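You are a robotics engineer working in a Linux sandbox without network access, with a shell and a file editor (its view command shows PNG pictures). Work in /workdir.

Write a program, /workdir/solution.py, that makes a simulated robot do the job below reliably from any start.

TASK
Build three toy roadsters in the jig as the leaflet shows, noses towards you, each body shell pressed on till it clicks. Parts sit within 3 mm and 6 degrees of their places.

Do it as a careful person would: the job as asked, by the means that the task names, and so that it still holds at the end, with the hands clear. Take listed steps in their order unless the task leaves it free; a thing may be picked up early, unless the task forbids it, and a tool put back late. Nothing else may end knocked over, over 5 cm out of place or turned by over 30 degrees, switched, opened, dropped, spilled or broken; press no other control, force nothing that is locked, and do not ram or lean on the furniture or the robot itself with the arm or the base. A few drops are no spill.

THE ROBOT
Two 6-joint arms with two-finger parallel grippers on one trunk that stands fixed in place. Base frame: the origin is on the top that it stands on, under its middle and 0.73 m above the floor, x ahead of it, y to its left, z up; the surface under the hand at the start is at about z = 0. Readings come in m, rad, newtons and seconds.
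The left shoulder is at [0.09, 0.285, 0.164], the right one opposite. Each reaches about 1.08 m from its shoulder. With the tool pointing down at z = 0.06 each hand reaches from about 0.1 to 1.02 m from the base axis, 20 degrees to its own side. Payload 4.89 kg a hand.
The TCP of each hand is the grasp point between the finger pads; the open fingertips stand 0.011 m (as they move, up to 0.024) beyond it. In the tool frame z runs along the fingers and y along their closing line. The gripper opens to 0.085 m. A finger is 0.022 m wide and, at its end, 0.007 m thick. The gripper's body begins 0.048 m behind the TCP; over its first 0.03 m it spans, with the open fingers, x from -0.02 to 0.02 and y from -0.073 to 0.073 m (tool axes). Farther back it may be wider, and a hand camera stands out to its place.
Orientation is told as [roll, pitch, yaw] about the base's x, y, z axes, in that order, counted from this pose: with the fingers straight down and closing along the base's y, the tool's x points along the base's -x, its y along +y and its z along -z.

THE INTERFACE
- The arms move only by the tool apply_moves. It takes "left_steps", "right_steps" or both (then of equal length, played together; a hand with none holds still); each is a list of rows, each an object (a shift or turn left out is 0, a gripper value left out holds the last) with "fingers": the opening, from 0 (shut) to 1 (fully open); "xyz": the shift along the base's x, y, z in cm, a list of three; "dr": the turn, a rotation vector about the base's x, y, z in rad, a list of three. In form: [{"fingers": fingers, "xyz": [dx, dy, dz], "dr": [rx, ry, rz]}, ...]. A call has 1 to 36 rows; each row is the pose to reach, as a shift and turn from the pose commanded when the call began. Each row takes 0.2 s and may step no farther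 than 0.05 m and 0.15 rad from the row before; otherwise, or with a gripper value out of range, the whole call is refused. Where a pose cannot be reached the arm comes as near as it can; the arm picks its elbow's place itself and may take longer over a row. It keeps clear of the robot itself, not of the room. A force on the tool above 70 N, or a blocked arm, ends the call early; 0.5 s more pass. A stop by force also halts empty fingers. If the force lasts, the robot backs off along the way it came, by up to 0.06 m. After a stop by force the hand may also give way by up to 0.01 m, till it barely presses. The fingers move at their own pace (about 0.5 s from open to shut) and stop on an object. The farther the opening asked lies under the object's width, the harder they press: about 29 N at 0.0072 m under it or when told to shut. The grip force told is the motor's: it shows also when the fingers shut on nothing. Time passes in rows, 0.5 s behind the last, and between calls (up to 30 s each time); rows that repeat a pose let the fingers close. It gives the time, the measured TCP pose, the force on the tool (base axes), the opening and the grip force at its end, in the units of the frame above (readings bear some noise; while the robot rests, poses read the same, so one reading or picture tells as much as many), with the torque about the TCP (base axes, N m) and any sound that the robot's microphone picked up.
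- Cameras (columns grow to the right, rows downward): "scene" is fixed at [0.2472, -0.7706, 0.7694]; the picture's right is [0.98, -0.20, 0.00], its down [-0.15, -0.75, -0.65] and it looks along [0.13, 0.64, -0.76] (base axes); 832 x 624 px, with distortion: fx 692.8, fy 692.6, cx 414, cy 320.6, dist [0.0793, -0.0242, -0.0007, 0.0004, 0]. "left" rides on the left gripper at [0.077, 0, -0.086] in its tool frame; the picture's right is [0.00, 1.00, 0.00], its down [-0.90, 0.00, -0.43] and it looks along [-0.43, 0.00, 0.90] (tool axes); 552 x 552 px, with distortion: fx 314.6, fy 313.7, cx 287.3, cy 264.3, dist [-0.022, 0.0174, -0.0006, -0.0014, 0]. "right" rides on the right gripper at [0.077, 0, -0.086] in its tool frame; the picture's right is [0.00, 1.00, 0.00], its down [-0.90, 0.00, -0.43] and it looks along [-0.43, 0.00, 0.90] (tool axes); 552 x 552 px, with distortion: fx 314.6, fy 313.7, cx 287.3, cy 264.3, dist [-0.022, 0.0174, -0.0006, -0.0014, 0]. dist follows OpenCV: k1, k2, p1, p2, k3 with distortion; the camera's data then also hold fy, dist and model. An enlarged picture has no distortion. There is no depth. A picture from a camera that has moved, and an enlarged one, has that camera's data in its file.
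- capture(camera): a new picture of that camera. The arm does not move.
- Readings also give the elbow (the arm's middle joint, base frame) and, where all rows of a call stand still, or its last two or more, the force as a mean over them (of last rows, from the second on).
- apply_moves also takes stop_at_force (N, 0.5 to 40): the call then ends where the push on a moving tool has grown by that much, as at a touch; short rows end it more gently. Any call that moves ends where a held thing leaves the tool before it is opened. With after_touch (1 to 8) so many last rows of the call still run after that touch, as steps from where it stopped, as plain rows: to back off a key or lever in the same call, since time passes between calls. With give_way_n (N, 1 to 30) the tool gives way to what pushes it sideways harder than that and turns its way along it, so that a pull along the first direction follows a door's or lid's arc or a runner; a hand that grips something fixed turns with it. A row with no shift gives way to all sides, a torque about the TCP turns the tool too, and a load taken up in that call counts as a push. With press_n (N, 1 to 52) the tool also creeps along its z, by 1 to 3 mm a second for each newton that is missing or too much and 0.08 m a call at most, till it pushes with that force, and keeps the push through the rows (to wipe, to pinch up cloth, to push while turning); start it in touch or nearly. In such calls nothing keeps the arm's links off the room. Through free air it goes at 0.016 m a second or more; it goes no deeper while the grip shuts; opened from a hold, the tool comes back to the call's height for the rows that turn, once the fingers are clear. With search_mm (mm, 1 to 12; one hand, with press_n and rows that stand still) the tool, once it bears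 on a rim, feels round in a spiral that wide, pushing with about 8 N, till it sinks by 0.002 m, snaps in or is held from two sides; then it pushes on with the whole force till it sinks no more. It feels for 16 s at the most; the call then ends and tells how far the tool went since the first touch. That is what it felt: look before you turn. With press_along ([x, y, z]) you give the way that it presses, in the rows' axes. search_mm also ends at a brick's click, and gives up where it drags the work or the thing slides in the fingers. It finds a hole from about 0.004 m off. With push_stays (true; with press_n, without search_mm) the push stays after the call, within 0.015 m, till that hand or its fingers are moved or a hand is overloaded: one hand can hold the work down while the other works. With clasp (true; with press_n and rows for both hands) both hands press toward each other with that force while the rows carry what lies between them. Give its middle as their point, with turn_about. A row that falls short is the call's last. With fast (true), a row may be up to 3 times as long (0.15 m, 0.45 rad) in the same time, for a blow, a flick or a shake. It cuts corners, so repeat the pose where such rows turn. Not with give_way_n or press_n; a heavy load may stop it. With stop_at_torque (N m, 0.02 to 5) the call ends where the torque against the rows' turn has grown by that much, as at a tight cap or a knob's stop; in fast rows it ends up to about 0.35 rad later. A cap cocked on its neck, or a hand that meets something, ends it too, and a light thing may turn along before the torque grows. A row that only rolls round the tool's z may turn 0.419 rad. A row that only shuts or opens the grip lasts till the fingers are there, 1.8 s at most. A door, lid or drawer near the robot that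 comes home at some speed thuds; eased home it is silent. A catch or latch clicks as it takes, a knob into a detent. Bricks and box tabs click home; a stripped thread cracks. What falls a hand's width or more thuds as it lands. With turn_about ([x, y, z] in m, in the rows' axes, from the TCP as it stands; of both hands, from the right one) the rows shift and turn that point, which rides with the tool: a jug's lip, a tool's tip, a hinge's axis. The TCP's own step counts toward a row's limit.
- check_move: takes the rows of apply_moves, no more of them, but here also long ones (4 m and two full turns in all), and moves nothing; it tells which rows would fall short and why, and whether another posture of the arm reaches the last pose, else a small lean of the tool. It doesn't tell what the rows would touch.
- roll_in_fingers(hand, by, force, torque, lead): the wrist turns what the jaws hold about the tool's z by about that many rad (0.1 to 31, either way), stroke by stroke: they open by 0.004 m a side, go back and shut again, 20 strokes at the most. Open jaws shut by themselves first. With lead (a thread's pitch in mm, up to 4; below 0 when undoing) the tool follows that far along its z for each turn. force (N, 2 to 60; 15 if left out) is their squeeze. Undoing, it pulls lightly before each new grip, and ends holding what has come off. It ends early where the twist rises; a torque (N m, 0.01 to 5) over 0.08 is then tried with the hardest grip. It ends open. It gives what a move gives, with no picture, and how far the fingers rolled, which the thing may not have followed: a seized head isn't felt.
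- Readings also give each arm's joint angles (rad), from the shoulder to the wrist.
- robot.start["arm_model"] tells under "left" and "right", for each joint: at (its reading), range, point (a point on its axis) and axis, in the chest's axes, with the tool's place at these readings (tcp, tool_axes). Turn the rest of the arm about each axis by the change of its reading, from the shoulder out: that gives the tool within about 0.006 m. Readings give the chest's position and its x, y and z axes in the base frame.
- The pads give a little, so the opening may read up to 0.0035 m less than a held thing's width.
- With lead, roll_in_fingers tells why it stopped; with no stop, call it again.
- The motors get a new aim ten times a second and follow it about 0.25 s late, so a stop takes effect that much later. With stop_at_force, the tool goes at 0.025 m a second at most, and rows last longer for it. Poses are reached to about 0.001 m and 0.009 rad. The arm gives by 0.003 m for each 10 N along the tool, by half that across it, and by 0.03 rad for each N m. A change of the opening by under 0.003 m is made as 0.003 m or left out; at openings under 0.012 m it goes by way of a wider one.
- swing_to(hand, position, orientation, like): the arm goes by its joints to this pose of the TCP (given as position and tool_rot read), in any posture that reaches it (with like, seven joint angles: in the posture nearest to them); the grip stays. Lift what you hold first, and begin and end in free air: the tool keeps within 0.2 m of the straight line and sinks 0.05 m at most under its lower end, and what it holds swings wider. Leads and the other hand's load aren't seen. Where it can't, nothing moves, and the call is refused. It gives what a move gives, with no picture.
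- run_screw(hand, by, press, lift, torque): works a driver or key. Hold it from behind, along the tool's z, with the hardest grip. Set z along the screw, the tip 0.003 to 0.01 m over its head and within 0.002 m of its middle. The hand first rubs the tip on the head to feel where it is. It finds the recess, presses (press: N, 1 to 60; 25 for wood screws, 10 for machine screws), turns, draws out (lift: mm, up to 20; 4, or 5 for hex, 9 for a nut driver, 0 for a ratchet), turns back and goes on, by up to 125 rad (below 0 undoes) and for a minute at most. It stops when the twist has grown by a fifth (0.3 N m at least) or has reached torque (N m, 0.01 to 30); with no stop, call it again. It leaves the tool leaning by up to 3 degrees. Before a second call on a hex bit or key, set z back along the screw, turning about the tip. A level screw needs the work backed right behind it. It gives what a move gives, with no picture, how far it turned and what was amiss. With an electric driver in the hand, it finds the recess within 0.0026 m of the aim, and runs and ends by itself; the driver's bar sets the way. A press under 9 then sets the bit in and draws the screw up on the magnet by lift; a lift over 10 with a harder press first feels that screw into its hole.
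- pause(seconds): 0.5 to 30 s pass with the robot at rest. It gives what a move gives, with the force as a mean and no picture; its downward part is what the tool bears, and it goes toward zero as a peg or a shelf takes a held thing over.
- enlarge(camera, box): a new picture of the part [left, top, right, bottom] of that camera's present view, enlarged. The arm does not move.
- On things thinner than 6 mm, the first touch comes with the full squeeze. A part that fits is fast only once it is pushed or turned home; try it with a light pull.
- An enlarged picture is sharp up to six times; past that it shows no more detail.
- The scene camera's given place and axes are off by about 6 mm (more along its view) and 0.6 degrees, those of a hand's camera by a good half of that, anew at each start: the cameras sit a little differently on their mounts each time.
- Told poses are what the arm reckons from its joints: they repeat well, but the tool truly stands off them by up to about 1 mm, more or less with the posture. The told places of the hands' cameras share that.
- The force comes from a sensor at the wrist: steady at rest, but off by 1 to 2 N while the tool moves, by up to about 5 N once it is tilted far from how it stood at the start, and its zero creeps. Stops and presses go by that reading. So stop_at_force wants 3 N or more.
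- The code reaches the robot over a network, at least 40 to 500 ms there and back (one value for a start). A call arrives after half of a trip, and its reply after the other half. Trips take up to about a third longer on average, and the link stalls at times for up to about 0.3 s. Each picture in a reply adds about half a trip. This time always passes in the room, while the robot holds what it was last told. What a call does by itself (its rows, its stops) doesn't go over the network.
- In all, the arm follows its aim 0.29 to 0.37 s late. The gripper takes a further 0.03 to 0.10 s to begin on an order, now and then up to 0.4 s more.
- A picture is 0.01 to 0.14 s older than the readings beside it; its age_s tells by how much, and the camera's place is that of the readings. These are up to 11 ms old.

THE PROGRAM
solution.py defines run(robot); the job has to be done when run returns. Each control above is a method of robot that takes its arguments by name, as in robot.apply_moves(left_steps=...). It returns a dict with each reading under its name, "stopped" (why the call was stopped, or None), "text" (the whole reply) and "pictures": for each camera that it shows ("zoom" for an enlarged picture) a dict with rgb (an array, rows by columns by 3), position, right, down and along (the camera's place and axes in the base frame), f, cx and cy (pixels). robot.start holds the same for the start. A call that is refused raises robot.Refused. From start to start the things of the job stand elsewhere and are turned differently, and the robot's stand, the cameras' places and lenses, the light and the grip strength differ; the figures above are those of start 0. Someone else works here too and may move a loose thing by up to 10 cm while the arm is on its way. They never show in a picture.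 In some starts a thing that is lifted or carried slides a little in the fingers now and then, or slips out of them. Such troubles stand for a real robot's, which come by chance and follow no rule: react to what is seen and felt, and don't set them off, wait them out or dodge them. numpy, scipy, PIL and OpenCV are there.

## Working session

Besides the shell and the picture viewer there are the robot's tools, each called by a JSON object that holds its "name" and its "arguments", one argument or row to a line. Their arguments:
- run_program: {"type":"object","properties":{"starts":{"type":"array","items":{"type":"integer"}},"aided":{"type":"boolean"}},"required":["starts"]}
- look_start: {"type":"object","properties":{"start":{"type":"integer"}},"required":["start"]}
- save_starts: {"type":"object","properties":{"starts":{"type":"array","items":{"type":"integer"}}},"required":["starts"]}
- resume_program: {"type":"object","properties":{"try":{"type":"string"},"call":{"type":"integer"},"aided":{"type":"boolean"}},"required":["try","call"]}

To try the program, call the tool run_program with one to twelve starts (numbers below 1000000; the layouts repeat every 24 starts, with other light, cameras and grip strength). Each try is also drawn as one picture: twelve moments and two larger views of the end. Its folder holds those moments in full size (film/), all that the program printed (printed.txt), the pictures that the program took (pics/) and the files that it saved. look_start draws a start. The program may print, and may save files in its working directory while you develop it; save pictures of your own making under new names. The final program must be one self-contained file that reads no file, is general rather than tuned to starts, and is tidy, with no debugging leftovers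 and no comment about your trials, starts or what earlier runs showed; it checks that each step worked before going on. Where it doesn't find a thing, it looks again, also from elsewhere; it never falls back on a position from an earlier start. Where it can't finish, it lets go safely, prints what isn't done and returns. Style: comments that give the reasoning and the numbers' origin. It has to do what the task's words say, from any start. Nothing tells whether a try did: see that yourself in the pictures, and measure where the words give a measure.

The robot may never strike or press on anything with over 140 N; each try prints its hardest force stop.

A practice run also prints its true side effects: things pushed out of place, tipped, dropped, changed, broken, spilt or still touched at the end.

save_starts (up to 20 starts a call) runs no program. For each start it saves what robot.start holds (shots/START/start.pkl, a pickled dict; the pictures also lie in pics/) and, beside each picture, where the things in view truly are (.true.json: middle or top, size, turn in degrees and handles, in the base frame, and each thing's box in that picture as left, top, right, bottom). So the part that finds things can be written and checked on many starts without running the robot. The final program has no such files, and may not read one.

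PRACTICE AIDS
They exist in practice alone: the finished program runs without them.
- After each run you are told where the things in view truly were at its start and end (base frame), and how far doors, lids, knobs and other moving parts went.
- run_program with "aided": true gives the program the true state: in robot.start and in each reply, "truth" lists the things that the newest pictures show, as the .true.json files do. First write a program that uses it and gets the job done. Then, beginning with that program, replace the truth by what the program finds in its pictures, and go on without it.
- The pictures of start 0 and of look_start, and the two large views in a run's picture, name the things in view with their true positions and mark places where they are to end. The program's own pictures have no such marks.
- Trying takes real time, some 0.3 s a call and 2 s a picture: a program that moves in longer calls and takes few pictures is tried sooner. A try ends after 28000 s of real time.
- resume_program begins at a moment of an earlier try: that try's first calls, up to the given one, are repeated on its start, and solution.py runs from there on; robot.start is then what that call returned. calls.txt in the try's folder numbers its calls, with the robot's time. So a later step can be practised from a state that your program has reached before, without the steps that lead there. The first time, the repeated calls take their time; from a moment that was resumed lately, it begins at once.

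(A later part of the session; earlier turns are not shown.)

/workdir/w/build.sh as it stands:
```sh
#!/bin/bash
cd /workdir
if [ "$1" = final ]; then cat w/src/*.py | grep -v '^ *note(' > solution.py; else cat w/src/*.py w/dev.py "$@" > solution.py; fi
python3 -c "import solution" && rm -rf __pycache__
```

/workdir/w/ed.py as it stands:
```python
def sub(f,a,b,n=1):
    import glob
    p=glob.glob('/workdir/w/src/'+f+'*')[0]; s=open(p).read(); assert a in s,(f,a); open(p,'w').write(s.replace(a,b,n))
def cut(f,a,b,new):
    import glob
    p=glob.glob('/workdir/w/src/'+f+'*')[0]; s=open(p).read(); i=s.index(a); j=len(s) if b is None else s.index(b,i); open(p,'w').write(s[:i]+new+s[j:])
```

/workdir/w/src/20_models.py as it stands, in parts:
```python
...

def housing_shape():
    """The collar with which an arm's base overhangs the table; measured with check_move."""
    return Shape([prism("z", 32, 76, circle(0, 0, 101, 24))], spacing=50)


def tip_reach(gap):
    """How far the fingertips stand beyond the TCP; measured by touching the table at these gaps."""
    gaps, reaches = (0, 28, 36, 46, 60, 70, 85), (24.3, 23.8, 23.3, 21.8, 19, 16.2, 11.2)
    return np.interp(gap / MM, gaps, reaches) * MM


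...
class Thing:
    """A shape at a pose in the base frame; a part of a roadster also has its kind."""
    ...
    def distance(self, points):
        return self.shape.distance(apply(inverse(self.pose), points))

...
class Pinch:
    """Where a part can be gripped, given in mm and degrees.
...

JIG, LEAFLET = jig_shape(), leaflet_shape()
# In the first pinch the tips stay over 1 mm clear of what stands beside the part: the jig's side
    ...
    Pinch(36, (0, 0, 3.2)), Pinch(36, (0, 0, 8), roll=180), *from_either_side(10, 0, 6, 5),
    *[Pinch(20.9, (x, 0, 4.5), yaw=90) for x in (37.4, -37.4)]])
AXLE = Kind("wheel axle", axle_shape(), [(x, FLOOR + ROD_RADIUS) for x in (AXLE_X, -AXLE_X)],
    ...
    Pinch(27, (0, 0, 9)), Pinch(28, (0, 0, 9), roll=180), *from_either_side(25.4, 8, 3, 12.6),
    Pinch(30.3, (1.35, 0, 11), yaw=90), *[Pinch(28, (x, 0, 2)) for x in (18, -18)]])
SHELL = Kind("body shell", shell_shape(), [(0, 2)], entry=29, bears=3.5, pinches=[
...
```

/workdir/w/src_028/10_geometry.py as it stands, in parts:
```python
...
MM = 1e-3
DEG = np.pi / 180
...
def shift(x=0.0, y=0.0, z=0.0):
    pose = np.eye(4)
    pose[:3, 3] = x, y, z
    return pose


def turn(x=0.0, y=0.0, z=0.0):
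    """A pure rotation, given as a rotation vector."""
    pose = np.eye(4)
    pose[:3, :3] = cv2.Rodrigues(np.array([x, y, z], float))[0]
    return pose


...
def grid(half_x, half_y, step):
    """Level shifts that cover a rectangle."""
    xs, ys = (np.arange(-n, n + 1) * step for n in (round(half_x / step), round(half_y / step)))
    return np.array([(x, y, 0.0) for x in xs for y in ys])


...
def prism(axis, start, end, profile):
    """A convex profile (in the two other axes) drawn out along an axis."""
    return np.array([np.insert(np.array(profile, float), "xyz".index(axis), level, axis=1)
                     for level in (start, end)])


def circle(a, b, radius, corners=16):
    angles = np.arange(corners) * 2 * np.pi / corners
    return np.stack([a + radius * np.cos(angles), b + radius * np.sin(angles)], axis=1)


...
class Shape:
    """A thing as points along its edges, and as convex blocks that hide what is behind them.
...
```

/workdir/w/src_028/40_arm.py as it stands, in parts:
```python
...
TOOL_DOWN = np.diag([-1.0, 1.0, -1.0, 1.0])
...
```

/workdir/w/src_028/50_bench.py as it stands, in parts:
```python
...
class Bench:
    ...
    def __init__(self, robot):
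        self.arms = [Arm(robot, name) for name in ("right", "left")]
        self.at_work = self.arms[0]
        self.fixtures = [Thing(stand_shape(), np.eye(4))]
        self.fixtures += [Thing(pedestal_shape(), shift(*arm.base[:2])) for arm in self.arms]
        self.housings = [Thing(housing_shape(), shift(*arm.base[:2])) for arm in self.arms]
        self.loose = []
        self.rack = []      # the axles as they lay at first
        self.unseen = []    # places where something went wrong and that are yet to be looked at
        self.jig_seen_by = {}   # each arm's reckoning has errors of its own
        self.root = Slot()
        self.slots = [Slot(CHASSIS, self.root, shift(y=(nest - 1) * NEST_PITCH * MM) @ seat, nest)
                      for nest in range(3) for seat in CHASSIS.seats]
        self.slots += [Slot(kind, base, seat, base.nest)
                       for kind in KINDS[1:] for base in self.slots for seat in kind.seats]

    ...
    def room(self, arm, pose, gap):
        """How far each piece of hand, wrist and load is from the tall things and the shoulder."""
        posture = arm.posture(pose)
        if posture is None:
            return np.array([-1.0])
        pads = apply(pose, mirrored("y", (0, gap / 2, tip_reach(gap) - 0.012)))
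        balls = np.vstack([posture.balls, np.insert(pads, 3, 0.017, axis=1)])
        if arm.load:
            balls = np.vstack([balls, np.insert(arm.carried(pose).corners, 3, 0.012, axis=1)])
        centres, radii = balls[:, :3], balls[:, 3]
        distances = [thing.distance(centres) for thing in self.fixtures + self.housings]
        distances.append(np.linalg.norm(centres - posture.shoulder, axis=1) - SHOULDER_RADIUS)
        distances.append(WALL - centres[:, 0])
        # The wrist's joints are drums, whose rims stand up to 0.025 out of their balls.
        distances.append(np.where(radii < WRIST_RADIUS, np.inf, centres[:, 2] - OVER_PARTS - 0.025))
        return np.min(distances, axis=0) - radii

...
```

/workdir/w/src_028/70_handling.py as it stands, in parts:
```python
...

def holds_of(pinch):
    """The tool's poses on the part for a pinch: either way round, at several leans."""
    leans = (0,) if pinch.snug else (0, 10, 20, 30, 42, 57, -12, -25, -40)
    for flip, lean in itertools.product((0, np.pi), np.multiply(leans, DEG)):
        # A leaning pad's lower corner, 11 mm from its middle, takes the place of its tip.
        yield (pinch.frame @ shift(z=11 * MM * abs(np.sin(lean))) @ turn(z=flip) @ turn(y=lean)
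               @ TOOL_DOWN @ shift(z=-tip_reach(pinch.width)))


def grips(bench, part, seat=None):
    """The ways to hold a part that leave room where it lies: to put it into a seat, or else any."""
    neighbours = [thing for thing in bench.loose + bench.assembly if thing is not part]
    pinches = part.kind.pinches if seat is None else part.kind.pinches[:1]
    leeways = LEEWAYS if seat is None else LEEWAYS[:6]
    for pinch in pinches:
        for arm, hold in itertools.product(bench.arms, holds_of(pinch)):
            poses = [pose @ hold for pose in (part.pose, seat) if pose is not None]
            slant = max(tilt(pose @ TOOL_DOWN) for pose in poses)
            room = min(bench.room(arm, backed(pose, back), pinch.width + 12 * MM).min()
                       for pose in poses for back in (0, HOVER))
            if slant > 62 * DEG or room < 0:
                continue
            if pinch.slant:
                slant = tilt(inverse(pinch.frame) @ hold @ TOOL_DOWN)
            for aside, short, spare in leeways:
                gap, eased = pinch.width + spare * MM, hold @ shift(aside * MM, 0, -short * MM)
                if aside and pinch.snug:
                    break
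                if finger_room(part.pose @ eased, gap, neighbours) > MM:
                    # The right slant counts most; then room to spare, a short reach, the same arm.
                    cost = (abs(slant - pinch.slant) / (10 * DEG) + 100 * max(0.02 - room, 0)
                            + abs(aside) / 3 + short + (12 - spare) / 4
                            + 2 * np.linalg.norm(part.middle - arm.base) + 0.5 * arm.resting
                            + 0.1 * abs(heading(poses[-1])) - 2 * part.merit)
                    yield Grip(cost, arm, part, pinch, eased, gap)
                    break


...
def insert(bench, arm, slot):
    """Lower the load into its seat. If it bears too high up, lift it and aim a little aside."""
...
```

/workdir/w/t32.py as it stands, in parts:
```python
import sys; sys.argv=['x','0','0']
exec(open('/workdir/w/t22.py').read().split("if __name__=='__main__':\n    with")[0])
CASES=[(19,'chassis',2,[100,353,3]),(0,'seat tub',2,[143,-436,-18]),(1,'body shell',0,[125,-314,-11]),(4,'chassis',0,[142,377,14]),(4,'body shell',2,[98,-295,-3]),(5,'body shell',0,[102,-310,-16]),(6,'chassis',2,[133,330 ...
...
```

```bash
cd /workdir && grep -n "class Pinch" -A14 w/src/20_models.py && grep -n "def draw_out" -A26 w/src/70_handling.py && grep -n "snug" w/src/*.py
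```

```text
168:class Pinch:
169-    """Where a part can be gripped, given in mm and degrees.
170-
171-    The frame's origin is the point that the fingertips reach, its y the closing line, and the hand
172-    comes down its z. A part on its back is best taken at a slant, to be turned end over end. A snug
173-    pinch has a finger in the shell's cockpit, where it can neither lean nor go aside.
174-    """
175-
176-    def __init__(self, width, tips, yaw=0, roll=0, snug=False):
177-        self.width, self.snug = width * MM, snug
178-        self.slant = 58 * DEG if roll == 180 else 0.0
179-        self.frame = shift(*np.multiply(tips, MM)) @ turn(z=yaw * DEG) @ turn(x=roll * DEG)
180-
181-
182-class Kind:
143:def draw_out(bench, arm):
144-    """If an arm's base or shoulder overhangs the load, first draw it out low over the table."""
145-    def covered(pose):
146-        lifted = clear_of_parts(arm, pose)
147-        points = arm.carried(lifted).points
148-        return (bench.room(arm, lifted, arm.gap).min() < 0
149-                or any(housing.distance(points).min() < 0.012 for housing in bench.housings))
150-
151-    def free(pose):
152-        load = arm.carried(pose)
153-        gaps = [part.distance(load.points).min() for part in bench.loose if near(load, part)]
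154-        return min([finger_room(pose, arm.gap, bench.loose)] + gaps) > MM
155-
156-    if covered(arm.aim):
157-        start = shift(z=3 * MM) @ arm.aim
158-        for offset in sorted(grid(0.07, 0.07, 0.007), key=np.linalg.norm):
159-            goal = shift(*offset) @ start
160-            rows = arm.line(start, goal, 5 * MM)
161-            if (not covered(goal) and bench.room(arm, goal, arm.gap).min() > 0
162-                    and all(map(free, rows)) and arm.reaches(rows)):
163-                note("draw out", None, [], offset / MM)
164-                arm.move(start)
165-                arm.feel(goal, 8, pace=4 * MM)
166-                return
167-
168-
169-def refit_load(arm, view, screens=()):
w/src/20_models.py:172:    comes down its z. A part on its back is best taken at a slant, to be turned end over end. A snug
w/src/20_models.py:176:    def __init__(self, width, tips, yaw=0, roll=0, snug=False):
w/src/20_models.py:177:        self.width, self.snug = width * MM, snug
w/src/20_models.py:217:    Pinch(37.6, (37.3, 0, 8), yaw=90, snug=True),
w/src/20_models.py:218:    *[Pinch(6.1, (2, y, 13), snug=True) for y in (18, -18)],
w/src/70_handling.py:15:    leans = (0,) if pinch.snug else (0, 10, 20, 30, 42, 57, -12, -25, -40)
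w/src/70_handling.py:39:                if aside and pinch.snug:
```

```bash
cd /workdir && python3 - <<'EOF'
import sys; sys.path.insert(0,'/workdir/w')
from ed import *
cut('20','def housing_shape','def tip_reach','''def collar_shape(radius):
    """The collar with which an arm's base overhangs the table."""
    return Shape([prism("z", 32, 76, circle(0, 0, radius, 24))], spacing=50)


''')
sub('20','def collar_shape(radius):','def collar_shape():')
sub('20','''    """The collar with which an arm's base overhangs the table."""
    return Shape([prism("z", 32, 76, circle(0, 0, radius, 24))], spacing=50)''','''    """The collar with which an arm's base overhangs the table; measured with check_move.

    Lobes stand 12 mm out of it. They are left to check_move, so that fingers can pass between them.
    """
    return Shape([prism("z", 32, 76, circle(0, 0, 88, 24))], spacing=50)''')
cut('20','class Pinch:','class Kind:','''class Pinch:
    """Where a part can be gripped, given in mm and degrees.

    The frame's origin is the point that the fingertips reach, its y the closing line, and the hand
    comes down its z. A part on its back is best taken at a slant, to be turned end over end. Where
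    the part itself hems the fingers in, they fit at only one `lean`, and cannot go aside.
    """

    def __init__(self, width, tips, yaw=0, roll=0, lean=None):
        self.width, self.lean = width * MM, lean
        self.slant = 58 * DEG if roll == 180 else 0.0
        self.frame = shift(*np.multiply(tips, MM)) @ turn(z=yaw * DEG) @ turn(x=roll * DEG)


''')
sub('20','''JIG, LEAFLET = ''','''def from_either_end(width, x, z):
    """Pinches on a post or tab, for when only an end of the part juts out from under something."""
    return [Pinch(width, (end * x, 0, z), yaw=90 - 90 * end, lean=49) for end in (1, -1)]


JIG, LEAFLET = ''')
sub('20','''    *[Pinch(20.9, (x, 0, 4.5), yaw=90) for x in (37.4, -37.4)]])''','''    *[Pinch(20.9, (x, 0, 4.5), yaw=90) for x in (37.4, -37.4)], *from_either_end(6.8, 41, 4)])''')
sub('20','''*[Pinch(28, (x, 0, 2)) for x in (18, -18)]])''','''*[Pinch(28, (x, 0, 2)) for x in (18, -18)],
    *from_either_end(14, 31, 3)])''')
sub('20','yaw=90, snug=True)','yaw=90, lean=0)')
sub('20','13), snug=True)','13), lean=0)')
sub('50','self.housings = [Thing(housing_shape()','self.collars = [Thing(collar_shape()')
sub('50','self.fixtures + self.housings','self.fixtures + self.collars')
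sub('70','or any(housing.distance(points).min() < 0.012 for housing in bench.housings))','or any(collar.distance(points).min() < 0.022 for collar in bench.collars))')
sub('70','grid(0.07, 0.07, 0.007)','grid(0.09, 0.09, 0.007)')
sub('70','if aside and pinch.snug:','if aside and pinch.lean is not None:')
cut('70','def holds_of','def grips(','''def holds_of(pinch):
    """The tool's poses on the part for a pinch: either way round, at several leans."""
    for flip, lean in itertools.product((0, np.pi), (0, 10, 20, 30, 42, 57, -12, -25, -40)):
        if pinch.lean is None or abs(lean * np.cos(flip) - pinch.lean) < 10:
            # A leaning pad's lower corner, 11 mm from its middle, takes the place of its tip.
            yield (pinch.frame @ shift(z=11 * MM * abs(np.sin(lean * DEG))) @ turn(z=flip)
                   @ turn(y=lean * DEG) @ TOOL_DOWN @ shift(z=-tip_reach(pinch.width)))


''')
EOF
w/build.sh; python3 w/t32.py
```

```text
(19, 'chassis', 2, [100, 353, 3]) 21 ['draw', 'laid', 'ok']
(0, 'seat tub', 2, [143, -436, -18]) 24 ['draw', 'laid', 'ok']
(1, 'body shell', 0, [125, -314, -11]) 68 ['draw', 'laid', 'ok']
(4, 'chassis', 0, [142, 377, 14]) 42 ['NOLAY', 'draw', 'laid', 'ok']
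(4, 'body shell', 2, [98, -295, -3]) 70 ['draw', 'ok']
(5, 'body shell', 0, [102, -310, -16]) 52 ['draw', 'laid', 'ok']
(6, 'chassis', 2, [133, 330, -14]) 66 ['draw', 'ok']
(6, 'seat tub', 1, [119, -349, -6]) 23 ['draw', 'laid', 'ok']
(7, 'chassis', 1, [152, 389, 0]) 50 ['draw', 'laid', 'ok']
(7, 'body shell', 2, [102, -311, 9]) 66 ['draw', 'laid', 'ok']
(8, 'chassis', 2, [122, 336, 18]) 42 ['draw', 'laid', 'ok']
(11, 'chassis', 0, [159, 402, -22]) 54 ['draw', 'ok']
(11, 'chassis', 0, [156, 417, -22]) 49 ['draw', 'laid', 'ok']
(11, 'seat tub', 1, [109, -354, 1]) 14 ['draw', 'laid', 'ok']
(12, 'chassis', 1, [127, 349, -16]) 49 ['draw', 'laid', 'ok']
(13, 'body shell', 2, [100, -311, 0]) 60 ['draw', 'laid', 'ok']
(15, 'body shell', 1, [98, -348, -2]) 30 ['NOGRIP']
(19, 'chassis', 1, [103, 333, -3]) 40 ['draw', 'laid', 'ok']
(19, 'chassis', 2, [140, 384, 16]) 38 ['draw', 'laid', 'ok']
(20, 'seat tub', 1, [54, -331, -33]) 21 ['draw', 'laid', 'ok']
(20, 'seat tub', 0, [118, -373, -33]) -1 ['NOGRIP']
(20, 'seat tub', 2, [25, -313, -33]) 48 ['draw', 'ok']
(20, 'seat tub', 2, [33, -345, -33]) 16 ['draw', 'laid', 'ok']
(21, 'chassis', 2, [117, 359, 15]) 26 ['draw', 'laid', 'ok']
(21, 'chassis', 0, [155, 381, 15]) 53 ['draw', 'laid', 'ok']
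(23, 'chassis', 2, [95, 326, 0]) 38 ['draw', 'laid', 'ok']
(23, 'body shell', 2, [176, -449, -10]) 77 ['draw', 'ok']
```

{"name": "run_program", "arguments": {
  "starts": [115,96],
  "aided": true
}}

```text
start 115: the program ran to its end; ended at 566 s after 295 calls; force stops 0; side effects: none; picture: runs/032_start115/film.png
truly, at the start (base frame, m): roadster chassis middle [0.188, 0.196, 0.007], turned -84.0 degrees; wheel axle middle [0.484, 0.342, 0.013], turned -26.0 degrees; wheel axle middle [0.47, 0.313, 0.013], turned -26.0 degrees; seat tub middle [0.292, -0.174, 0.013], turned -13.0 degrees; roadster chassis middle [0.141, 0.278, 0.007], turned -93.0 degrees; wheel axle middle [0.456, 0.284, 0.013], turned -26.0 degrees; wheel axle middle [0.442, 0.255, 0.013], turned -26.0 degrees; seat tub middle [0.337, -0.357, 0.013], turned 18.0 degrees; roadster chassis middle [0.212, 0.379, 0.007], turned -74.0 degrees; wheel axle middle [0.428, 0.227, 0.013], turned -26.0 degrees; wheel axle middle [0.414, 0.198, 0.013], turned -26.0 degrees; seat tub middle [0.25, -0.423, 0.013], turned -110.0 degrees; body shell middle [0.141, -0.174, 0.015], turned -78.0 degrees; body shell middle [0.267, -0.259, 0.015], turned -90.0 degrees; body shell middle [0.213, -0.341, 0.015], turned -99.0 degrees; roadster leaflet middle [0.538, -0.255, 0.133], turned -102.0 degrees
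truly, at the end (base frame, m): roadster chassis middle [0.281, -0.069, 0.021], turned -90.0 degrees; wheel axle middle [0.249, 0.019, 0.018], turned -90.0 degrees; wheel axle middle [0.316, 0.108, 0.018], turned -90.0 degrees; seat tub middle [0.282, 0.019, 0.03], turned -90.0 degrees; wheel axle middle [0.316, 0.02, 0.018], turned -90.0 degrees; wheel axle middle [0.315, -0.069, 0.018], turned -90.0 degrees; seat tub middle [0.282, -0.068, 0.03], turned -90.0 degrees; roadster chassis middle [0.281, 0.02, 0.021], turned -90.0 degrees; wheel axle middle [0.249, -0.069, 0.018], turned -90.0 degrees; wheel axle middle [0.25, 0.108, 0.018], turned -90.0 degrees; seat tub middle [0.283, 0.108, 0.03], turned -90.0 degrees; body shell middle [0.281, -0.069, 0.031], turned -90.0 degrees; body shell middle [0.282, 0.02, 0.031], turned -90.0 degrees; body shell middle [0.282, 0.108, 0.031], turned -90.0 degrees
Three roadsters stand in the jig.
END 565s sim, 853s real

start 96: the program ran to its end; ended at 749 s after 325 calls; force stops 0; side effects: none; picture: runs/032_start96/film.png
truly, at the start (base frame, m): roadster chassis middle [0.318, 0.225, 0.007], turned -92.0 degrees; wheel axle middle [0.426, 0.284, 0.013], turned 34.0 degrees; wheel axle middle [0.445, 0.258, 0.013], turned 34.0 degrees; seat tub middle [0.383, -0.17, 0.013], turned -14.0 degrees; roadster chassis middle [0.15, 0.216, 0.007], turned -103.0 degrees; wheel axle middle [0.463, 0.231, 0.013], turned 34.0 degrees; wheel axle middle [0.481, 0.205, 0.013], turned 34.0 degrees; seat tub middle [0.321, -0.335, 0.013], turned -1.0 degrees; roadster chassis middle [0.259, 0.393, 0.007], turned -98.0 degrees; wheel axle middle [0.499, 0.179, 0.013], turned 34.0 degrees; wheel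 axle middle [0.517, 0.152, 0.013], turned 34.0 degrees; body shell middle [0.238, -0.169, 0.015], turned -107.0 degrees; body shell middle [0.258, -0.253, 0.015], turned -94.0 degrees; body shell middle [0.2, -0.345, 0.015], turned -93.0 degrees; roadster leaflet middle [0.57, -0.293, 0.133], turned -76.0 degrees; axle rack middle [0.472, 0.219, 0.004], turned -56.0 degrees
truly, at the end (base frame, m): roadster chassis middle [0.281, -0.068, 0.021], turned -90.0 degrees; wheel axle middle [0.249, -0.068, 0.018], turned -90.0 degrees; wheel axle middle [0.315, -0.068, 0.018], turned -90.0 degrees; seat tub middle [0.282, 0.02, 0.03], turned -90.0 degrees; roadster chassis middle [0.281, 0.02, 0.021], turned -90.0 degrees; wheel axle middle [0.249, 0.02, 0.018], turned -90.0 degrees; wheel axle middle [0.315, 0.02, 0.018], turned -90.0 degrees; seat tub middle [0.282, -0.068, 0.03], turned -90.0 degrees; wheel axle middle [0.315, 0.107, 0.018], turned -90.0 degrees; wheel axle middle [0.25, 0.108, 0.018], turned -90.0 degrees; seat tub middle [0.283, 0.108, 0.03], turned -90.0 degrees; body shell middle [0.281, -0.068, 0.031], turned -90.0 degrees; body shell middle [0.281, 0.02, 0.031], turned -90.0 degrees; body shell middle [0.282, 0.108, 0.031], turned -90.0 degrees
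Trying again: the fingers met something beside the body shell.
Three roadsters stand in the jig.
END 749s sim, 1145s real
```

```bash
cd /workdir; ls; ls w w/src runs | head -150; cat runs/032_start96/notes.txt | head -150
```

```text
pics
runs
shots
solution.py
start0
w
runs:
003_start7
004_start7
005_start7
006_start9
007_start16
008_start0
008_start16
008_start21
009_start0
009_start16
010_start16
010_start40
011_start1
011_start14
011_start16
011_start2
011_start20
011_start3
012_start16
013_start1
013_start11
013_start16
013_start19
013_start20
013_start6
014_start10
014_start12
014_start13
014_start4
014_start5
014_start8
015_start20
016_start10
016_start12
016_start15
016_start17
016_start18
016_start22
016_start4
016_start8
017_start16
017_start2
017_start20
017_start22
017_start23
017_start25
017_start33
017_start4
018_start16
018_start2
018_start22
018_start25
018_start33
019_start48
019_start49
019_start50
019_start51
019_start52
019_start53
019_start54
019_start55
019_start56
019_start57
019_start58
019_start59
020_start60
020_start61
020_start62
020_start63
020_start64
020_start65
020_start66
020_start67
020_start68
020_start69
020_start70
020_start71
021_start62
021_start64
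021_start65
021_start68
021_start69
021_start74
021_start83
021_start89
022_start1
022_start69
022_start74
023_start74
023_start75
023_start76
023_start77
024_start74
024_start75
024_start76
024_start77
025_start90
025_start91
025_start92
025_start93
025_start94
025_start95
026_start78
026_start79
026_start96
026_start97
026_start98
026_start99
027_start100
027_start101
027_start102
027_start103
027_start104
027_start105
027_start106
027_start107
027_start108
027_start109
027_start110
027_start111
028_start112
028_start113
028_start114
028_start115
028_start116
028_start117
028_start118
028_start119
028_start120
028_start121
028_start122
028_start123
030_start115
031_start115
032_start115
032_start96

w:
a.png
b.png
build.sh
dev.py
e2.py
e3.py
ed.py
exp_map.py
exp_nest.py
exp_push.py
exp_renest.py
[0 c5 6s] leaflet [0.64] (np.float64(0.6369398337296933), array([ 473.16, -313.22,   -5.84,   -0.07,   -0.35,   15.05])) 
[1 c10 18s] jig [0.81] 0.81 [279.9 21.8 -7.9 -0.0 -0.2 0.0] 
[2 c13 27s] calibrate [0.84] 
[3 c16 30s] calibrate [0.79] 
[4 c19 36s] calibrate [0.89] 
[5 c22 40s] calibrate [0.84] 
[6 c22 40s] mount  right [-2.1 1.4 -8.4 -0.3 -0.1 0.1] [281.9 19.8 0.0 0.0 0.0 0.0] 0.10 
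[7 c25 48s] survey  hell0.82 hell0.81 hell0.72  tub0.70  tub0.68 
[8 c28 70s] survey  hell0.90 hell0.81  tub0.73 hell0.72  tub0.70  tub0.68 
[9 c33 92s] calibrate [0.8] 
[10 c36 96s] calibrate [0.79] 
[11 c39 101s] calibrate [0.84] 
[12 c42 106s] calibrate [0.83] 
[13 c42 106s] mount  left [0.4 0.4 -0.9 0.1 0.1 0.3] [281.9 20.5 0.0 0.0 0.0 0.1] 0.10 
[14 c45 113s] survey  hell0.90 hell0.81  tub0.73 hell0.72  tub0.70  tub0.68 ssis0.62 ssis0.59 ssis0.57 axle0.57 axle0.53 
[15 c48 136s] survey  hell0.90 hell0.81  tub0.73 hell0.72  tub0.70  tub0.68 ssis0.65 ssis0.62 axle0.62 axle0.60 ssis0.59 axle0.58 axle0.56 axle0.55 axle0.55 
[16 c48 136s] grip  left -0.57 pinch 0 [0.0 0.0 0.0] 48.00 [317.7 224.9 0.2 0.1 0.1 -1.3] 
[17 c51 155s] locate [0.76, 0.0] chassis [318.2 225.4 0.2 -0.3 0.1 -1.6] [0.5 0.5 0.0 -0.4 -0.0 -0.3] TRUE [318, 225, 7] y-2 t0
[18 c54 163s] closed  36.00 [0.2 0.0 -0.5 0.2 0.1 -0.1] [-0.7, -0.1, -0.2] 30.30 
[19 c55 163s] held [0.79] stayed 0.79 [0.0 0.3 -0.2 0.1 -0.1 -0.1] 0.79 [0.1 0.3 -0.3 0.2 -0.2 -0.1] 36.00 TRUE [318, 225, 7] y-2 t0
[20 c58 169s] held [0.81] stayed 0.81 [0.1 0.0 -0.2 0.0 -0.1 -0.0] 0.81 [0.3 0.0 -0.5 0.1 -0.2 0.0] 36.00 TRUE [281, -68, 63] y0 t0
[21 c58 169s] over [0.81, 0.79] [0.4 0.0 41.6 -0.1 0.1 -0.0] jig [0.1 0.1 0.3 -0.0 0.0 -0.0] TRUE [281, -68, 63] y0 t0
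[22 c60 175s] touch  [0.4 0.0 -0.6 -0.1 -0.2 -0.0] [-0.8, -0.3, 1.1] False 36.00 
[23 c61 178s] rocked  [0.3 0.4 -0.6 -0.1 -0.2 -0.0] [-0.1, -1.1, 2.2] 
[24 c64 181s] seated [0.71, 0.82] chassis of roadster 1 [0.1 0.1 0.1 -0.8 0.0 -0.0] jig [-0.3 0.3 0.0 -0.0 0.0 0.0] TRUE [281, -68, 21] y0 t0
[25 c66 186s] grip  right 0.65 pinch 0 [0.0 0.0 0.0] 48.00 [150.1 214.9 0.1 0.0 0.0 -12.6] 
[26 c69 192s] locate [0.79, 0.0] chassis [150.9 215.0 -0.3 -0.3 0.1 -13.1] [0.7 0.3 -0.5 -0.4 0.0 -0.5] TRUE [150, 216, 7] y-13 t0
[27 c72 200s] closed  36.00 [0.0 0.0 -0.5 0.0 -0.1 0.0] [-0.6, -0.2, -0.1] 30.60 
[28 c73 200s] held [0.77] stayed 0.77 [0.4 0.1 0.1 -0.1 -0.3 0.1] 0.79 [0.4 0.1 0.2 -0.2 -0.3 0.0] 36.00 TRUE [150, 216, 7] y-13 t0
[29 c76 205s] held [0.78] stayed 0.78 [0.1 0.0 -0.0 -0.2 -0.1 -0.0] 0.78 [0.1 0.0 -0.1 -0.3 -0.1 -0.0] 36.00 TRUE [280, 21, 63] y0 t0
[30 c76 205s] over [0.78, 0.84] [-0.4 1.5 41.8 -0.2 0.1 0.2] jig [-0.2 -0.1 0.0 -0.0 0.0 0.0] TRUE [280, 21, 63] y0 t0
[31 c78 211s] touch  [0.1 0.2 -0.4 -0.2 -0.1 0.1] [-0.8, -0.2, 3.0] False 36.00 
[32 c79 214s] rocked  [0.9 0.0 -0.5 -0.2 -0.2 0.2] [-0.8, 1.1, 5.3] 
[33 c82 218s] seated [0.74, 0.87] chassis of roadster 2 [0.5 -0.5 0.0 -0.8 -0.1 0.2] jig [-0.0 0.2 -0.1 0.0 0.0 0.0] TRUE [281, 20, 21] y0 t0
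[34 c82 218s] grip  right 0.81 pinch 0 [0.0 0.0 180.0] 48.00 [259.6 392.2 -1.7 -0.2 0.3 -8.0] 
[35 c85 225s] locate [0.78] chassis [259.6 392.1 -0.7 -0.2 0.4 -8.4] [-0.0 -0.1 1.1 -0.0 0.1 -0.3] TRUE [259, 393, 7] y-8 t0
[36 c88 232s] closed  36.00 [-0.5 0.4 -0.2 -0.0 -0.0 0.3] [-0.7, -0.1, 0.3] 31.00 
[37 c89 232s] held [0.81] stayed 0.81 [-0.3 -0.1 0.2 0.2 0.2 0.3] 0.81 [-0.1 -0.1 0.5 0.4 -0.0 0.3] 36.00 TRUE [259, 392, 7] y-8 t0
[38 c92 239s] held [0.8] SLID 0.63 [0.1 -0.1 -0.1 -0.2 1.7 -0.0] 0.80 [-0.0 -0.1 -2.0 -0.6 0.1 -0.2] 36.00 TRUE [281, 109, 61] y0 t1
[39 c92 239s] over [0.8, 0.71] [-0.4 0.4 39.9 -0.9 -0.0 -0.2] jig [0.1 -0.1 0.2 0.0 -0.0 0.0] TRUE [281, 109, 61] y0 t1
[40 c95 242s] held [0.79] stayed 0.79 [0.0 -0.0 0.1 -0.0 -0.1 -0.0] 0.79 [0.1 -0.0 0.3 -0.1 -0.3 0.0] 36.00 TRUE [282, 108, 63] y0 t1
[41 c95 242s] over [0.79, 0.76] [-0.0 0.1 41.9 -0.3 0.0 -0.2] jig [0.1 -0.1 0.1 0.0 -0.0 -0.0] TRUE [282, 108, 63] y0 t1
[42 c97 248s] touch  [-0.3 0.1 -0.0 0.1 0.1 -0.1] [-1.4, -1.0, 2.9] False 36.00 
[43 c98 251s] rocked  [-0.3 0.3 -0.4 0.1 0.3 -0.1] [-2.3, -0.6, 5.9] 
[44 c101 255s] seated [0.75, 0.8] chassis of roadster 3 [0.0 0.2 -0.4 0.0 0.3 -0.1] jig [-0.1 -0.1 0.3 -0.0 -0.0 0.0] TRUE [281, 108, 21] y0 t0
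[45 c103 260s] grip  left 0.22 pinch 0 [0.0 0.0 0.0] 57.80 [443.5 257.4 10.8 0.4 0.6 123.8] 
[46 c106 268s] locate [0.83, 0.0] wheel axle [443.9 258.0 12.7 0.1 0.1 124.7] [0.3 -0.6 1.9 -0.5 -0.0 0.9] TRUE [445, 258, 13] y124 t2
[47 c109 275s] closed  45.70 [0.1 -0.1 -0.3 -0.1 0.0 -0.1] [-0.2, -1.6, 0.3] 26.80 
[48 c110 275s] held [0.93] SLID 0.83 [0.3 0.3 0.1 -0.1 -0.0 0.2] 0.93 [0.7 0.3 0.1 0.0 0.0 0.1] 45.70 TRUE [444, 258, 13] y125 t1
[49 c113 281s] held [0.83] stayed 0.83 [-0.1 0.0 0.0 -0.0 0.0 -0.0] 0.82 [-0.3 0.0 0.2 -0.1 0.0 -0.1] 45.70 TRUE [314, -69, 65] y0 t1
[50 c113 281s] over [0.83, 0.78] [-0.3 -1.1 47.2 0.1 0.1 0.1] jig [-0.2 0.0 -0.2 -0.0 0.0 0.0] TRUE [314, -69, 65] y0 t1
[51 c115 288s] touch  [0.2 0.0 1.9 0.1 -0.0 0.1] [-0.7, -0.4, -0.4] False 45.70 
[52 c118 291s] seated [0.83, 0.83] rear wheel axle of roadster 1 [0.0 -0.1 -0.1 -0.6 -0.0 -0.1] jig [-0.4 0.1 0.1 -0.0 0.0 0.1] TRUE [315, -68, 18] y0 t15
[53 c118 291s] grip  left -0.22 pinch 0 [0.0 0.0 0.0] 57.80 [425.1 284.2 10.7 0.2 0.4 124.1] 
[54 c121 297s] locate [0.89, 0.0] wheel axle [425.5 284.4 12.7 0.0 0.1 124.6] [-0.1 -0.4 2.0 -0.3 -0.0 0.5] TRUE [426, 284, 13] y124 t2
[55 c124 305s] closed  45.70 [-0.1 -0.0 -0.4 -0.2 0.1 0.1] [-0.6, -0.2, 3.2] 26.80 
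[56 c125 305s] held [0.9] stayed 0.90 [0.4 0.3 0.1 -0.0 -0.0 0.1] 0.93 [0.5 0.3 0.2 -0.1 0.0 0.1] 45.70 TRUE [426, 284, 13] y124 t2
[57 c128 311s] held [0.91] stayed 0.91 [0.0 0.0 0.0 -0.1 0.0 0.0] 0.91 [-0.1 0.0 0.2 -0.1 0.0 -0.0] 45.70 TRUE [248, -68, 65] y0 t2
[58 c128 311s] over [0.91, 0.75] [-0.4 -0.4 46.7 -0.4 0.2 0.2] jig [0.0 0.1 0.2 -0.0 0.0 0.0] TRUE [248, -68, 65] y0 t2
[59 c130 317s] touch  [-0.1 -0.4 1.8 0.0 -0.1 0.1] [0.4, -1.2, 0.1] False 45.70 
[60 c133 320s] seated [0.88, 0.69] front wheel axle of roadster 1 [-0.1 -0.5 -0.1 -0.2 -0.0 -0.1] jig [-0.3 0.1 -0.1 -0.0 0.0 0.0] TRUE [249, -68, 18] y0 t15
[61 c133 320s] grip  left -0.19 pinch 0 [0.0 0.0 0.0] 57.80 [480.2 204.6 11.0 0.2 0.3 123.6] 
[62 c136 327s] locate [0.82, 0.41] wheel axle [479.8 205.4 11.9 -0.5 -0.9 124.2] [1.0 -0.1 0.8 -1.1 -0.0 0.6] TRUE [481, 205, 13] y124 t3
[63 c139 334s] closed  46.10 [0.4 0.1 0.3 -0.0 -0.1 0.3] [0.2, -1.3, 0.4] 30.50 
[64 c140 334s] held [0.83] SLID 0.78 [0.1 0.3 0.1 -0.2 -0.0 0.5] 0.83 [-0.5 0.4 1.0 0.1 0.0 0.7] 46.10 TRUE [480, 205, 13] y125 t3
[65 c143 341s] held [0.83] stayed 0.83 [-0.1 0.0 -0.0 0.0 -0.0 0.0] 0.83 [-0.5 0.0 0.5 0.1 -0.0 0.1] 46.10 TRUE [315, 20, 65] y1 t3
[66 c143 341s] over [0.83, 0.78] [-0.4 0.1 47.3 -0.2 0.2 0.3] jig [0.1 0.3 -0.2 -0.0 0.0 0.0] TRUE [315, 20, 65] y1 t3
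[67 c145 347s] touch  [-0.0 -0.1 2.2 -0.1 0.1 -0.2] [-0.4, -1.1, 0.5] False 46.10 
[68 c148 350s] seated [0.85, 0.9] rear wheel axle of roadster 2 [0.0 -0.2 -0.0 -0.2 -0.0 -0.7] jig [-0.0 0.3 -0.0 -0.0 -0.0 0.0] TRUE [315, 20, 18] y0 t15
[69 c148 350s] grip  left -0.17 pinch 0 [0.0 0.0 0.0] 57.80 [461.8 230.9 10.9 0.3 0.6 124.0] 
[70 c151 357s] locate [0.87, 0.0] wheel axle [462.0 231.5 12.7 0.1 0.2 124.7] [0.4 -0.4 1.8 -0.4 -0.0 0.7] TRUE [463, 231, 13] y124 t3
[71 c154 364s] closed  45.70 [-0.4 0.0 -0.1 -0.2 -0.1 -0.2] [-0.5, -0.4, 0.8] 27.10 
[72 c155 364s] held [0.9] SLID 0.84 [0.3 0.3 0.1 -0.1 -0.0 0.2] 0.90 [0.5 0.3 0.0 -0.2 0.0 0.2] 45.70 TRUE [462, 231, 13] y125 t3
[73 c158 370s] held [0.91] stayed 0.91 [0.0 0.0 0.0 -0.0 0.0 -0.1] 0.91 [-0.0 0.0 0.1 -0.1 0.0 -0.1] 45.70 TRUE [249, 19, 65] y0 t3
[74 c158 370s] over [0.91, 0.7] [0.1 0.1 46.7 -0.0 0.0 0.3] jig [0.0 0.3 -0.2 -0.0 -0.0 -0.0] TRUE [249, 19, 65] y0 t3
[75 c160 377s] touch  [0.3 0.2 2.0 -0.0 -0.1 -0.3] [0.5, -0.7, 0.0] False 45.70 
[76 c163 380s] seated [0.9, 0.67] front wheel axle of roadster 2 [-0.1 0.1 0.0 -0.1 0.0 -0.3] jig [0.2 0.3 -0.2 -0.0 0.0 0.0] TRUE [249, 19, 18] y0 t15
[77 c163 380s] grip  left -0.04 pinch 0 [0.0 0.0 0.0] 57.80 [498.4 178.3 11.6 0.0 0.0 122.9] 
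[78 c166 386s] locate [0.84, 0.53] wheel axle [497.8 179.0 11.4 -0.6 -1.1 123.9] [1.0 0.2 -0.2 -1.0 0.0 1.0] TRUE [499, 178, 13] y124 t3
[79 c169 393s] closed  45.70 [-0.1 0.5 -0.4 0.2 -0.1 0.1] [0.3, -0.9, 0.3] 27.10 
[80 c170 393s] held [0.86] SLID 0.54 [0.3 0.2 0.2 -0.0 -0.0 0.1] 0.86 [-0.1 0.3 2.4 0.2 0.0 -0.1] 45.70 TRUE [498, 178, 14] y124 t8
[81 c173 400s] held [0.77] stayed 0.77 [0.1 0.0 0.0 0.0 -0.0 -0.0] 0.80 [-0.1 0.0 0.3 -0.0 -0.0 -0.0] 45.70 TRUE [315, 108, 65] y0 t8
[82 c173 400s] over [0.77, 0.79] [-0.4 0.3 46.9 -0.2 0.4 0.2] jig [0.4 0.1 -0.1 0.0 0.0 0.0] TRUE [315, 108, 65] y0 t8
[83 c175 406s] touch  [0.0 0.0 2.0 0.2 -0.0 0.2] [0.2, -1.0, 0.0] False 45.70 
[84 c178 409s] seated [0.86, 0.79] rear wheel axle of roadster 3 [0.0 -0.0 0.0 0.2 -0.0 0.3] jig [-0.1 -0.0 -0.1 0.0 0.0 -0.1] TRUE [315, 108, 18] y0 t15
[85 c178 409s] grip  left 0.01 pinch 0 [0.0 0.0 0.0] 57.80 [516.5 151.9 11.4 -0.1 -0.2 123.9] 
[86 c181 416s] locate [0.81] wheel axle [516.4 152.6 12.1 -0.4 -0.7 124.6] [0.6 -0.3 0.6 -0.4 -0.0 0.7] TRUE [517, 152, 13] y125 t3
[87 c184 422s] closed  46.10 [0.2 0.1 -0.2 -0.1 0.3 0.2] [0.1, -1.6, 3.2] 26.50 
[88 c185 422s] held [0.88] SLID 0.83 [0.1 0.3 0.1 -0.1 0.0 0.3] 0.88 [-0.4 0.4 0.9 -0.0 0.0 0.4] 46.10 TRUE [517, 152, 13] y125 t3
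[89 c188 429s] held [0.91] stayed 0.91 [0.1 0.0 0.0 0.0 -0.0 -0.0] 0.91 [0.1 0.0 -0.0 0.1 -0.0 0.0] 46.10 TRUE [250, 108, 65] y0 t3
[90 c188 429s] over [0.91, 0.72] [0.1 -0.6 46.9 -0.2 0.3 0.1] jig [0.1 0.2 0.2 0.0 0.0 -0.1] TRUE [250, 108, 65] y0 t3
[91 c190 435s] touch  [0.2 -0.0 1.8 -0.0 -0.3 0.1] [0.3, -0.5, -0.1] False 46.10 
[92 c193 439s] seated [0.88, 0.65] front wheel axle of roadster 3 [0.1 0.0 -0.0 0.3 -0.0 -0.0] jig [0.3 0.2 -0.0 -0.0 0.0 -0.0] TRUE [250, 108, 18] y0 t15
[93 c195 444s] grip  right 0.06 pinch 0 [0.0 0.0 0.0] 39.00 [320.0 -335.6 -0.3 -0.0 0.1 89.0] 
[94 c198 448s] locate [0.77, 0.45] seat tub [320.2 -334.9 -0.0 -0.1 0.1 88.7] [0.7 -0.2 0.2 -0.0 0.0 -0.2] TRUE [321, -335, 13] y89 t0
[95 c201 455s] closed  27.40 [0.3 0.2 -0.0 0.1 0.1 -0.2] [-0.6, -0.4, 0.1] 30.60 
[96 c202 455s] held [0.85] stayed 0.85 [0.2 0.2 0.1 0.1 -0.2 0.4] 0.86 [0.2 0.2 0.2 0.3 -0.2 0.4] 27.40 TRUE [320, -335, 13] y89 t0
[97 c205 461s] held [0.85] stayed 0.85 [-0.1 0.0 0.0 0.0 -0.0 -0.0] 0.86 [-0.1 0.0 0.2 0.1 -0.0 -0.0] 27.40 TRUE [282, -67, 69] y0 t0
[98 c205 461s] over [0.85, 0.74] [-0.0 1.1 39.3 0.2 0.3 0.0] jig [-0.2 -0.1 0.2 -0.0 -0.0 -0.1] TRUE [282, -67, 69] y0 t0
[99 c207 468s] touch  [0.4 0.1 -0.3 -0.1 0.0 -0.0] [-1.2, -0.7, 4.1] False 27.40 
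[100 c210 471s] seated [0.71, 0.78] seat tub of roadster 1 [0.1 -0.1 0.3 -0.0 0.0 -0.1] jig [-0.4 -0.0 0.2 -0.0 0.0 0.1] TRUE [282, -68, 30] y0 t0
[101 c210 471s] grip  right -0.23 pinch 0 [0.0 0.0 0.0] 39.00 [381.5 -170.1 -0.6 0.1 0.1 76.1] 
[102 c213 477s] locate [0.76, 0.0] seat tub [382.4 -169.6 -0.2 0.0 0.1 75.9] [0.6 -0.8 0.3 -0.0 0.1 -0.2] TRUE [383, -170, 13] y76 t0
[103 c216 484s] closed  27.40 [-0.1 0.1 -0.0 -0.1 0.2 -0.0] [-0.9, -0.4, 0.5] 31.20 
[104 c217 484s] held [0.89] stayed 0.89 [-0.0 0.1 0.0 -0.0 -0.0 -0.0] 0.89 [-0.0 0.1 0.1 -0.0 0.0 -0.0] 27.40 TRUE [382, -170, 13] y76 t0
[105 c220 489s] held [0.83] stayed 0.83 [0.0 -0.0 0.1 -0.1 -0.1 -0.0] 0.83 [0.0 -0.1 0.2 -0.1 -0.1 -0.0] 27.40 TRUE [282, 19, 69] y0 t0
[106 c220 489s] over [0.83, 0.81] [-0.2 -0.7 39.5 -0.5 0.1 -0.0] jig [-0.2 -0.1 -0.1 -0.0 -0.0 0.0] TRUE [282, 19, 69] y0 t0
[107 c222 496s] touch  [0.3 0.2 0.1 0.0 -0.1 0.1] [-1.3, -1.4, 5.1] False 27.40 
[108 c225 499s] seated [0.71, 0.83] seat tub of roadster 2 [0.2 -0.2 0.2 -0.4 -0.1 0.0] jig [-0.2 0.1 -0.2 -0.0 0.0 0.0] TRUE [282, 20, 30] y0 t0
[109 c227 505s] grip  left 2.37 pinch 0 [18.8 -0.0 179.0] 39.00 [195.5 -437.0 0.3 -0.0 -0.0 -17.6] 
[110 c230 511s] locate [0.82, 0.02] seat tub [195.9 -436.4 0.4 -0.0 -0.1 -17.8] [0.2 0.7 0.1 0.0 -0.0 -0.2] TRUE [196, -437, 13] y-18 t0
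[111 c233 519s] closed  27.40 [-0.1 -0.4 -0.3 0.1 0.1 0.0] [0.1, -0.7, 1.1] 28.50 
[112 c234 519s] held [0.86] stayed 0.86 [0.2 -0.3 -0.1 -0.1 0.1 0.1] 0.86 [0.4 -0.4 0.1 -0.1 0.1 0.1] 27.40 TRUE [196, -437, 13] y-18 t0
[113 c235 519s] draw out  [14.0 0.0 0.0] 
[114 c240 530s] held [0.86] SLID 0.40 [0.2 0.0 -0.2 -0.2 -0.0 -0.0] 0.86 [0.1 0.1 -2.9 0.0 -0.4 -0.0] 27.40 TRUE [282, 108, 66] y0 t0
[115 c240 530s] over [0.86, 0.76] [-0.4 -0.6 36.1 -0.1 -0.3 -0.3] jig [-0.3 -0.4 0.1 0.0 -0.0 -0.0] TRUE [282, 108, 66] y0 t0
[116 c243 534s] held [0.87] stayed 0.87 [0.0 -0.0 0.0 0.0 -0.1 0.0] 0.87 [-0.1 0.0 -0.1 0.1 0.0 0.0] 27.40 TRUE [282, 109, 68] y0 t0
[117 c243 534s] over [0.87, 0.74] [0.0 0.4 38.9 0.2 -0.0 0.2] jig [-0.1 -0.2 0.1 0.0 -0.0 -0.1] TRUE [282, 109, 68] y0 t0
[118 c245 540s] touch  [0.3 0.2 0.6 0.2 -0.1 0.2] [0.2, -1.1, 1.2] True 27.40 
[119 c248 544s] seated [0.74, 0.69] seat tub of roadster 3 [0.1 0.2 0.4 -0.1 0.3 0.2] jig [0.0 -0.3 0.2 0.0 -0.0 -0.0] TRUE [283, 108, 30] y0 t0
[120 c250 549s] grip  right -0.42 pinch 0 [0.0 0.0 0.0] 55.60 [238.2 -169.3 -0.5 0.2 -0.1 -17.4] 
[121 c253 554s] locate [0.79, 0.44] body shell [238.8 -169.3 -0.3 0.0 -0.1 -17.3] [0.7 0.1 0.2 -0.2 0.0 0.1] TRUE [238, -169, 15] y-17 t0
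[122 c256 562s] closed  41.80 [-0.2 0.4 -0.3 0.0 0.3 -0.2] [-0.7, -0.8, 0.3] 22.10 
[123 c257 562s] held [0.86] stayed 0.86 [-0.1 0.2 0.2 0.1 0.1 -0.1] 0.87 [-0.2 0.2 0.5 0.0 0.1 -0.1] 41.80 TRUE [238, -168, 15] y-17 t0
[124 c260 567s] held [0.81] stayed 0.81 [0.0 -0.1 -0.0 -0.2 -0.3 0.1] 0.82 [0.2 -0.0 -0.2 -0.0 -0.4 0.0] 41.80 TRUE [281, -68, 71] y0 t1
[125 c260 567s] over [0.81, 0.42] [0.5 0.4 39.7 -0.6 -0.1 0.1] jig [-0.6 -0.1 0.3 -0.0 0.0 0.0] TRUE [281, -68, 71] y0 t1
[126 c262 576s] touch  [0.4 0.4 0.2 0.2 -0.1 0.0] [-1.1, -0.8, 5.5] False 43.60 
[127 c263 579s] press  18 [282.8 -67.2 42.4 0.2 0.4 -0.0] [-2.1, -0.9, 16.1] None 43.60 
[128 c264 582s] heard  snap 
[129 c264 582s] press  27 [282.8 -67.7 41.7 0.0 0.3 0.0] [-2.8, -4.7, 26.9] snap 43.60 
[130 c267 586s] seated [0.86, 0.73] body shell of roadster 1 [0.0 -0.1 -0.2 -0.5 0.1 0.3] jig [-0.3 -0.1 0.2 -0.0 0.0 0.1] TRUE [281, -68, 31] y0 t0
[131 c267 586s] grip  right -0.20 pinch 0 [0.0 10.0 0.0] 55.60 [258.1 -253.2 -0.8 0.4 -0.0 -4.0] 
[132 c270 590s] locate [0.84, 0.33] body shell [258.6 -253.1 -0.2 0.2 0.1 -3.9] [0.5 0.2 0.6 -0.3 0.1 0.0] TRUE [258, -253, 15] y-4 t0
[133 c273 598s] closed  41.80 [-0.1 0.3 -0.0 0.0 0.3 0.3] [-1.2, -0.5, 0.5] 22.70 
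[134 c274 598s] held [0.91] stayed 0.91 [-0.5 0.1 0.1 -0.0 0.1 0.0] 0.91 [-0.5 0.1 0.3 -0.1 0.1 -0.0] 41.80 TRUE [257, -253, 15] y-4 t0
[135 c277 604s] held [0.85] stayed 0.85 [0.1 -0.0 -0.0 -0.0 -0.4 -0.0] 0.85 [0.1 -0.0 -0.0 -0.1 -0.5 -0.0] 41.80 TRUE [281, 19, 71] y0 t0
[136 c277 604s] over [0.85, 0.0] [-0.2 -0.5 40.1 -0.3 -0.4 0.1] jig [0.1 0.1 -0.4 -0.0 0.0 -0.0] TRUE [281, 19, 71] y0 t0
[137 c279 613s] touch  [-0.2 0.1 0.9 0.1 -0.1 0.0] [-1.2, -0.6, 0.9] True 43.60 
[138 c280 616s] heard  snap 
[139 c280 616s] press  18 [287.1 19.9 43.0 0.1 10.5 0.4] [-4.2, -2.0, 16.9] snap 43.60 
[140 c283 620s] seated [0.85, 0.61] body shell of roadster 2 [-0.0 -0.2 0.0 -0.4 0.1 0.4] jig [-0.1 0.2 -0.1 -0.0 -0.0 0.0] TRUE [281, 20, 31] y0 t0
[141 c285 627s] grip  left 1.04 pinch 0 [0.0 0.0 180.0] 55.60 [200.1 -346.3 -1.1 -0.7 -0.2 -3.2] 
[142 c288 633s] locate [0.77] body shell [200.7 -344.7 -0.4 -0.5 0.1 -3.1] [0.6 1.6 0.7 0.2 0.3 0.1] TRUE [200, -345, 15] y-3 t0
[143 c291 639s] TROUBLE  body shell of roadster 3 the fingers met something beside the body shell 
[144 c296 650s] survey  hell0.78 
[145 c302 662s] stray0 [0.73, 0.0] 1 TRUE [245, -390, 15] y-4 t0
[146 c302 662s] stray [0.73, 0.0] body shell [200.6 -343.8 0.0] 0.74 [245.2 -389.8 -0.2 0.3 0.2 -4.0] TRUE [245, -390, 15] y-4 t0
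[147 c304 696s] grip  left 1.06 pinch 0 [0.0 0.0 180.0] 55.60 [245.2 -389.8 -0.2 0.3 0.2 -4.0] 
[148 c307 702s] locate [0.79] body shell [245.8 -389.5 -0.1 0.2 0.1 -4.0] [0.5 0.3 0.1 -0.1 -0.1 -0.1] TRUE [245, -390, 15] y-4 t0
[149 c310 710s] closed  41.80 [0.1 -0.1 -0.5 -0.1 -0.1 -0.1] [-0.4, -1.7, 3.2] 22.00 
```

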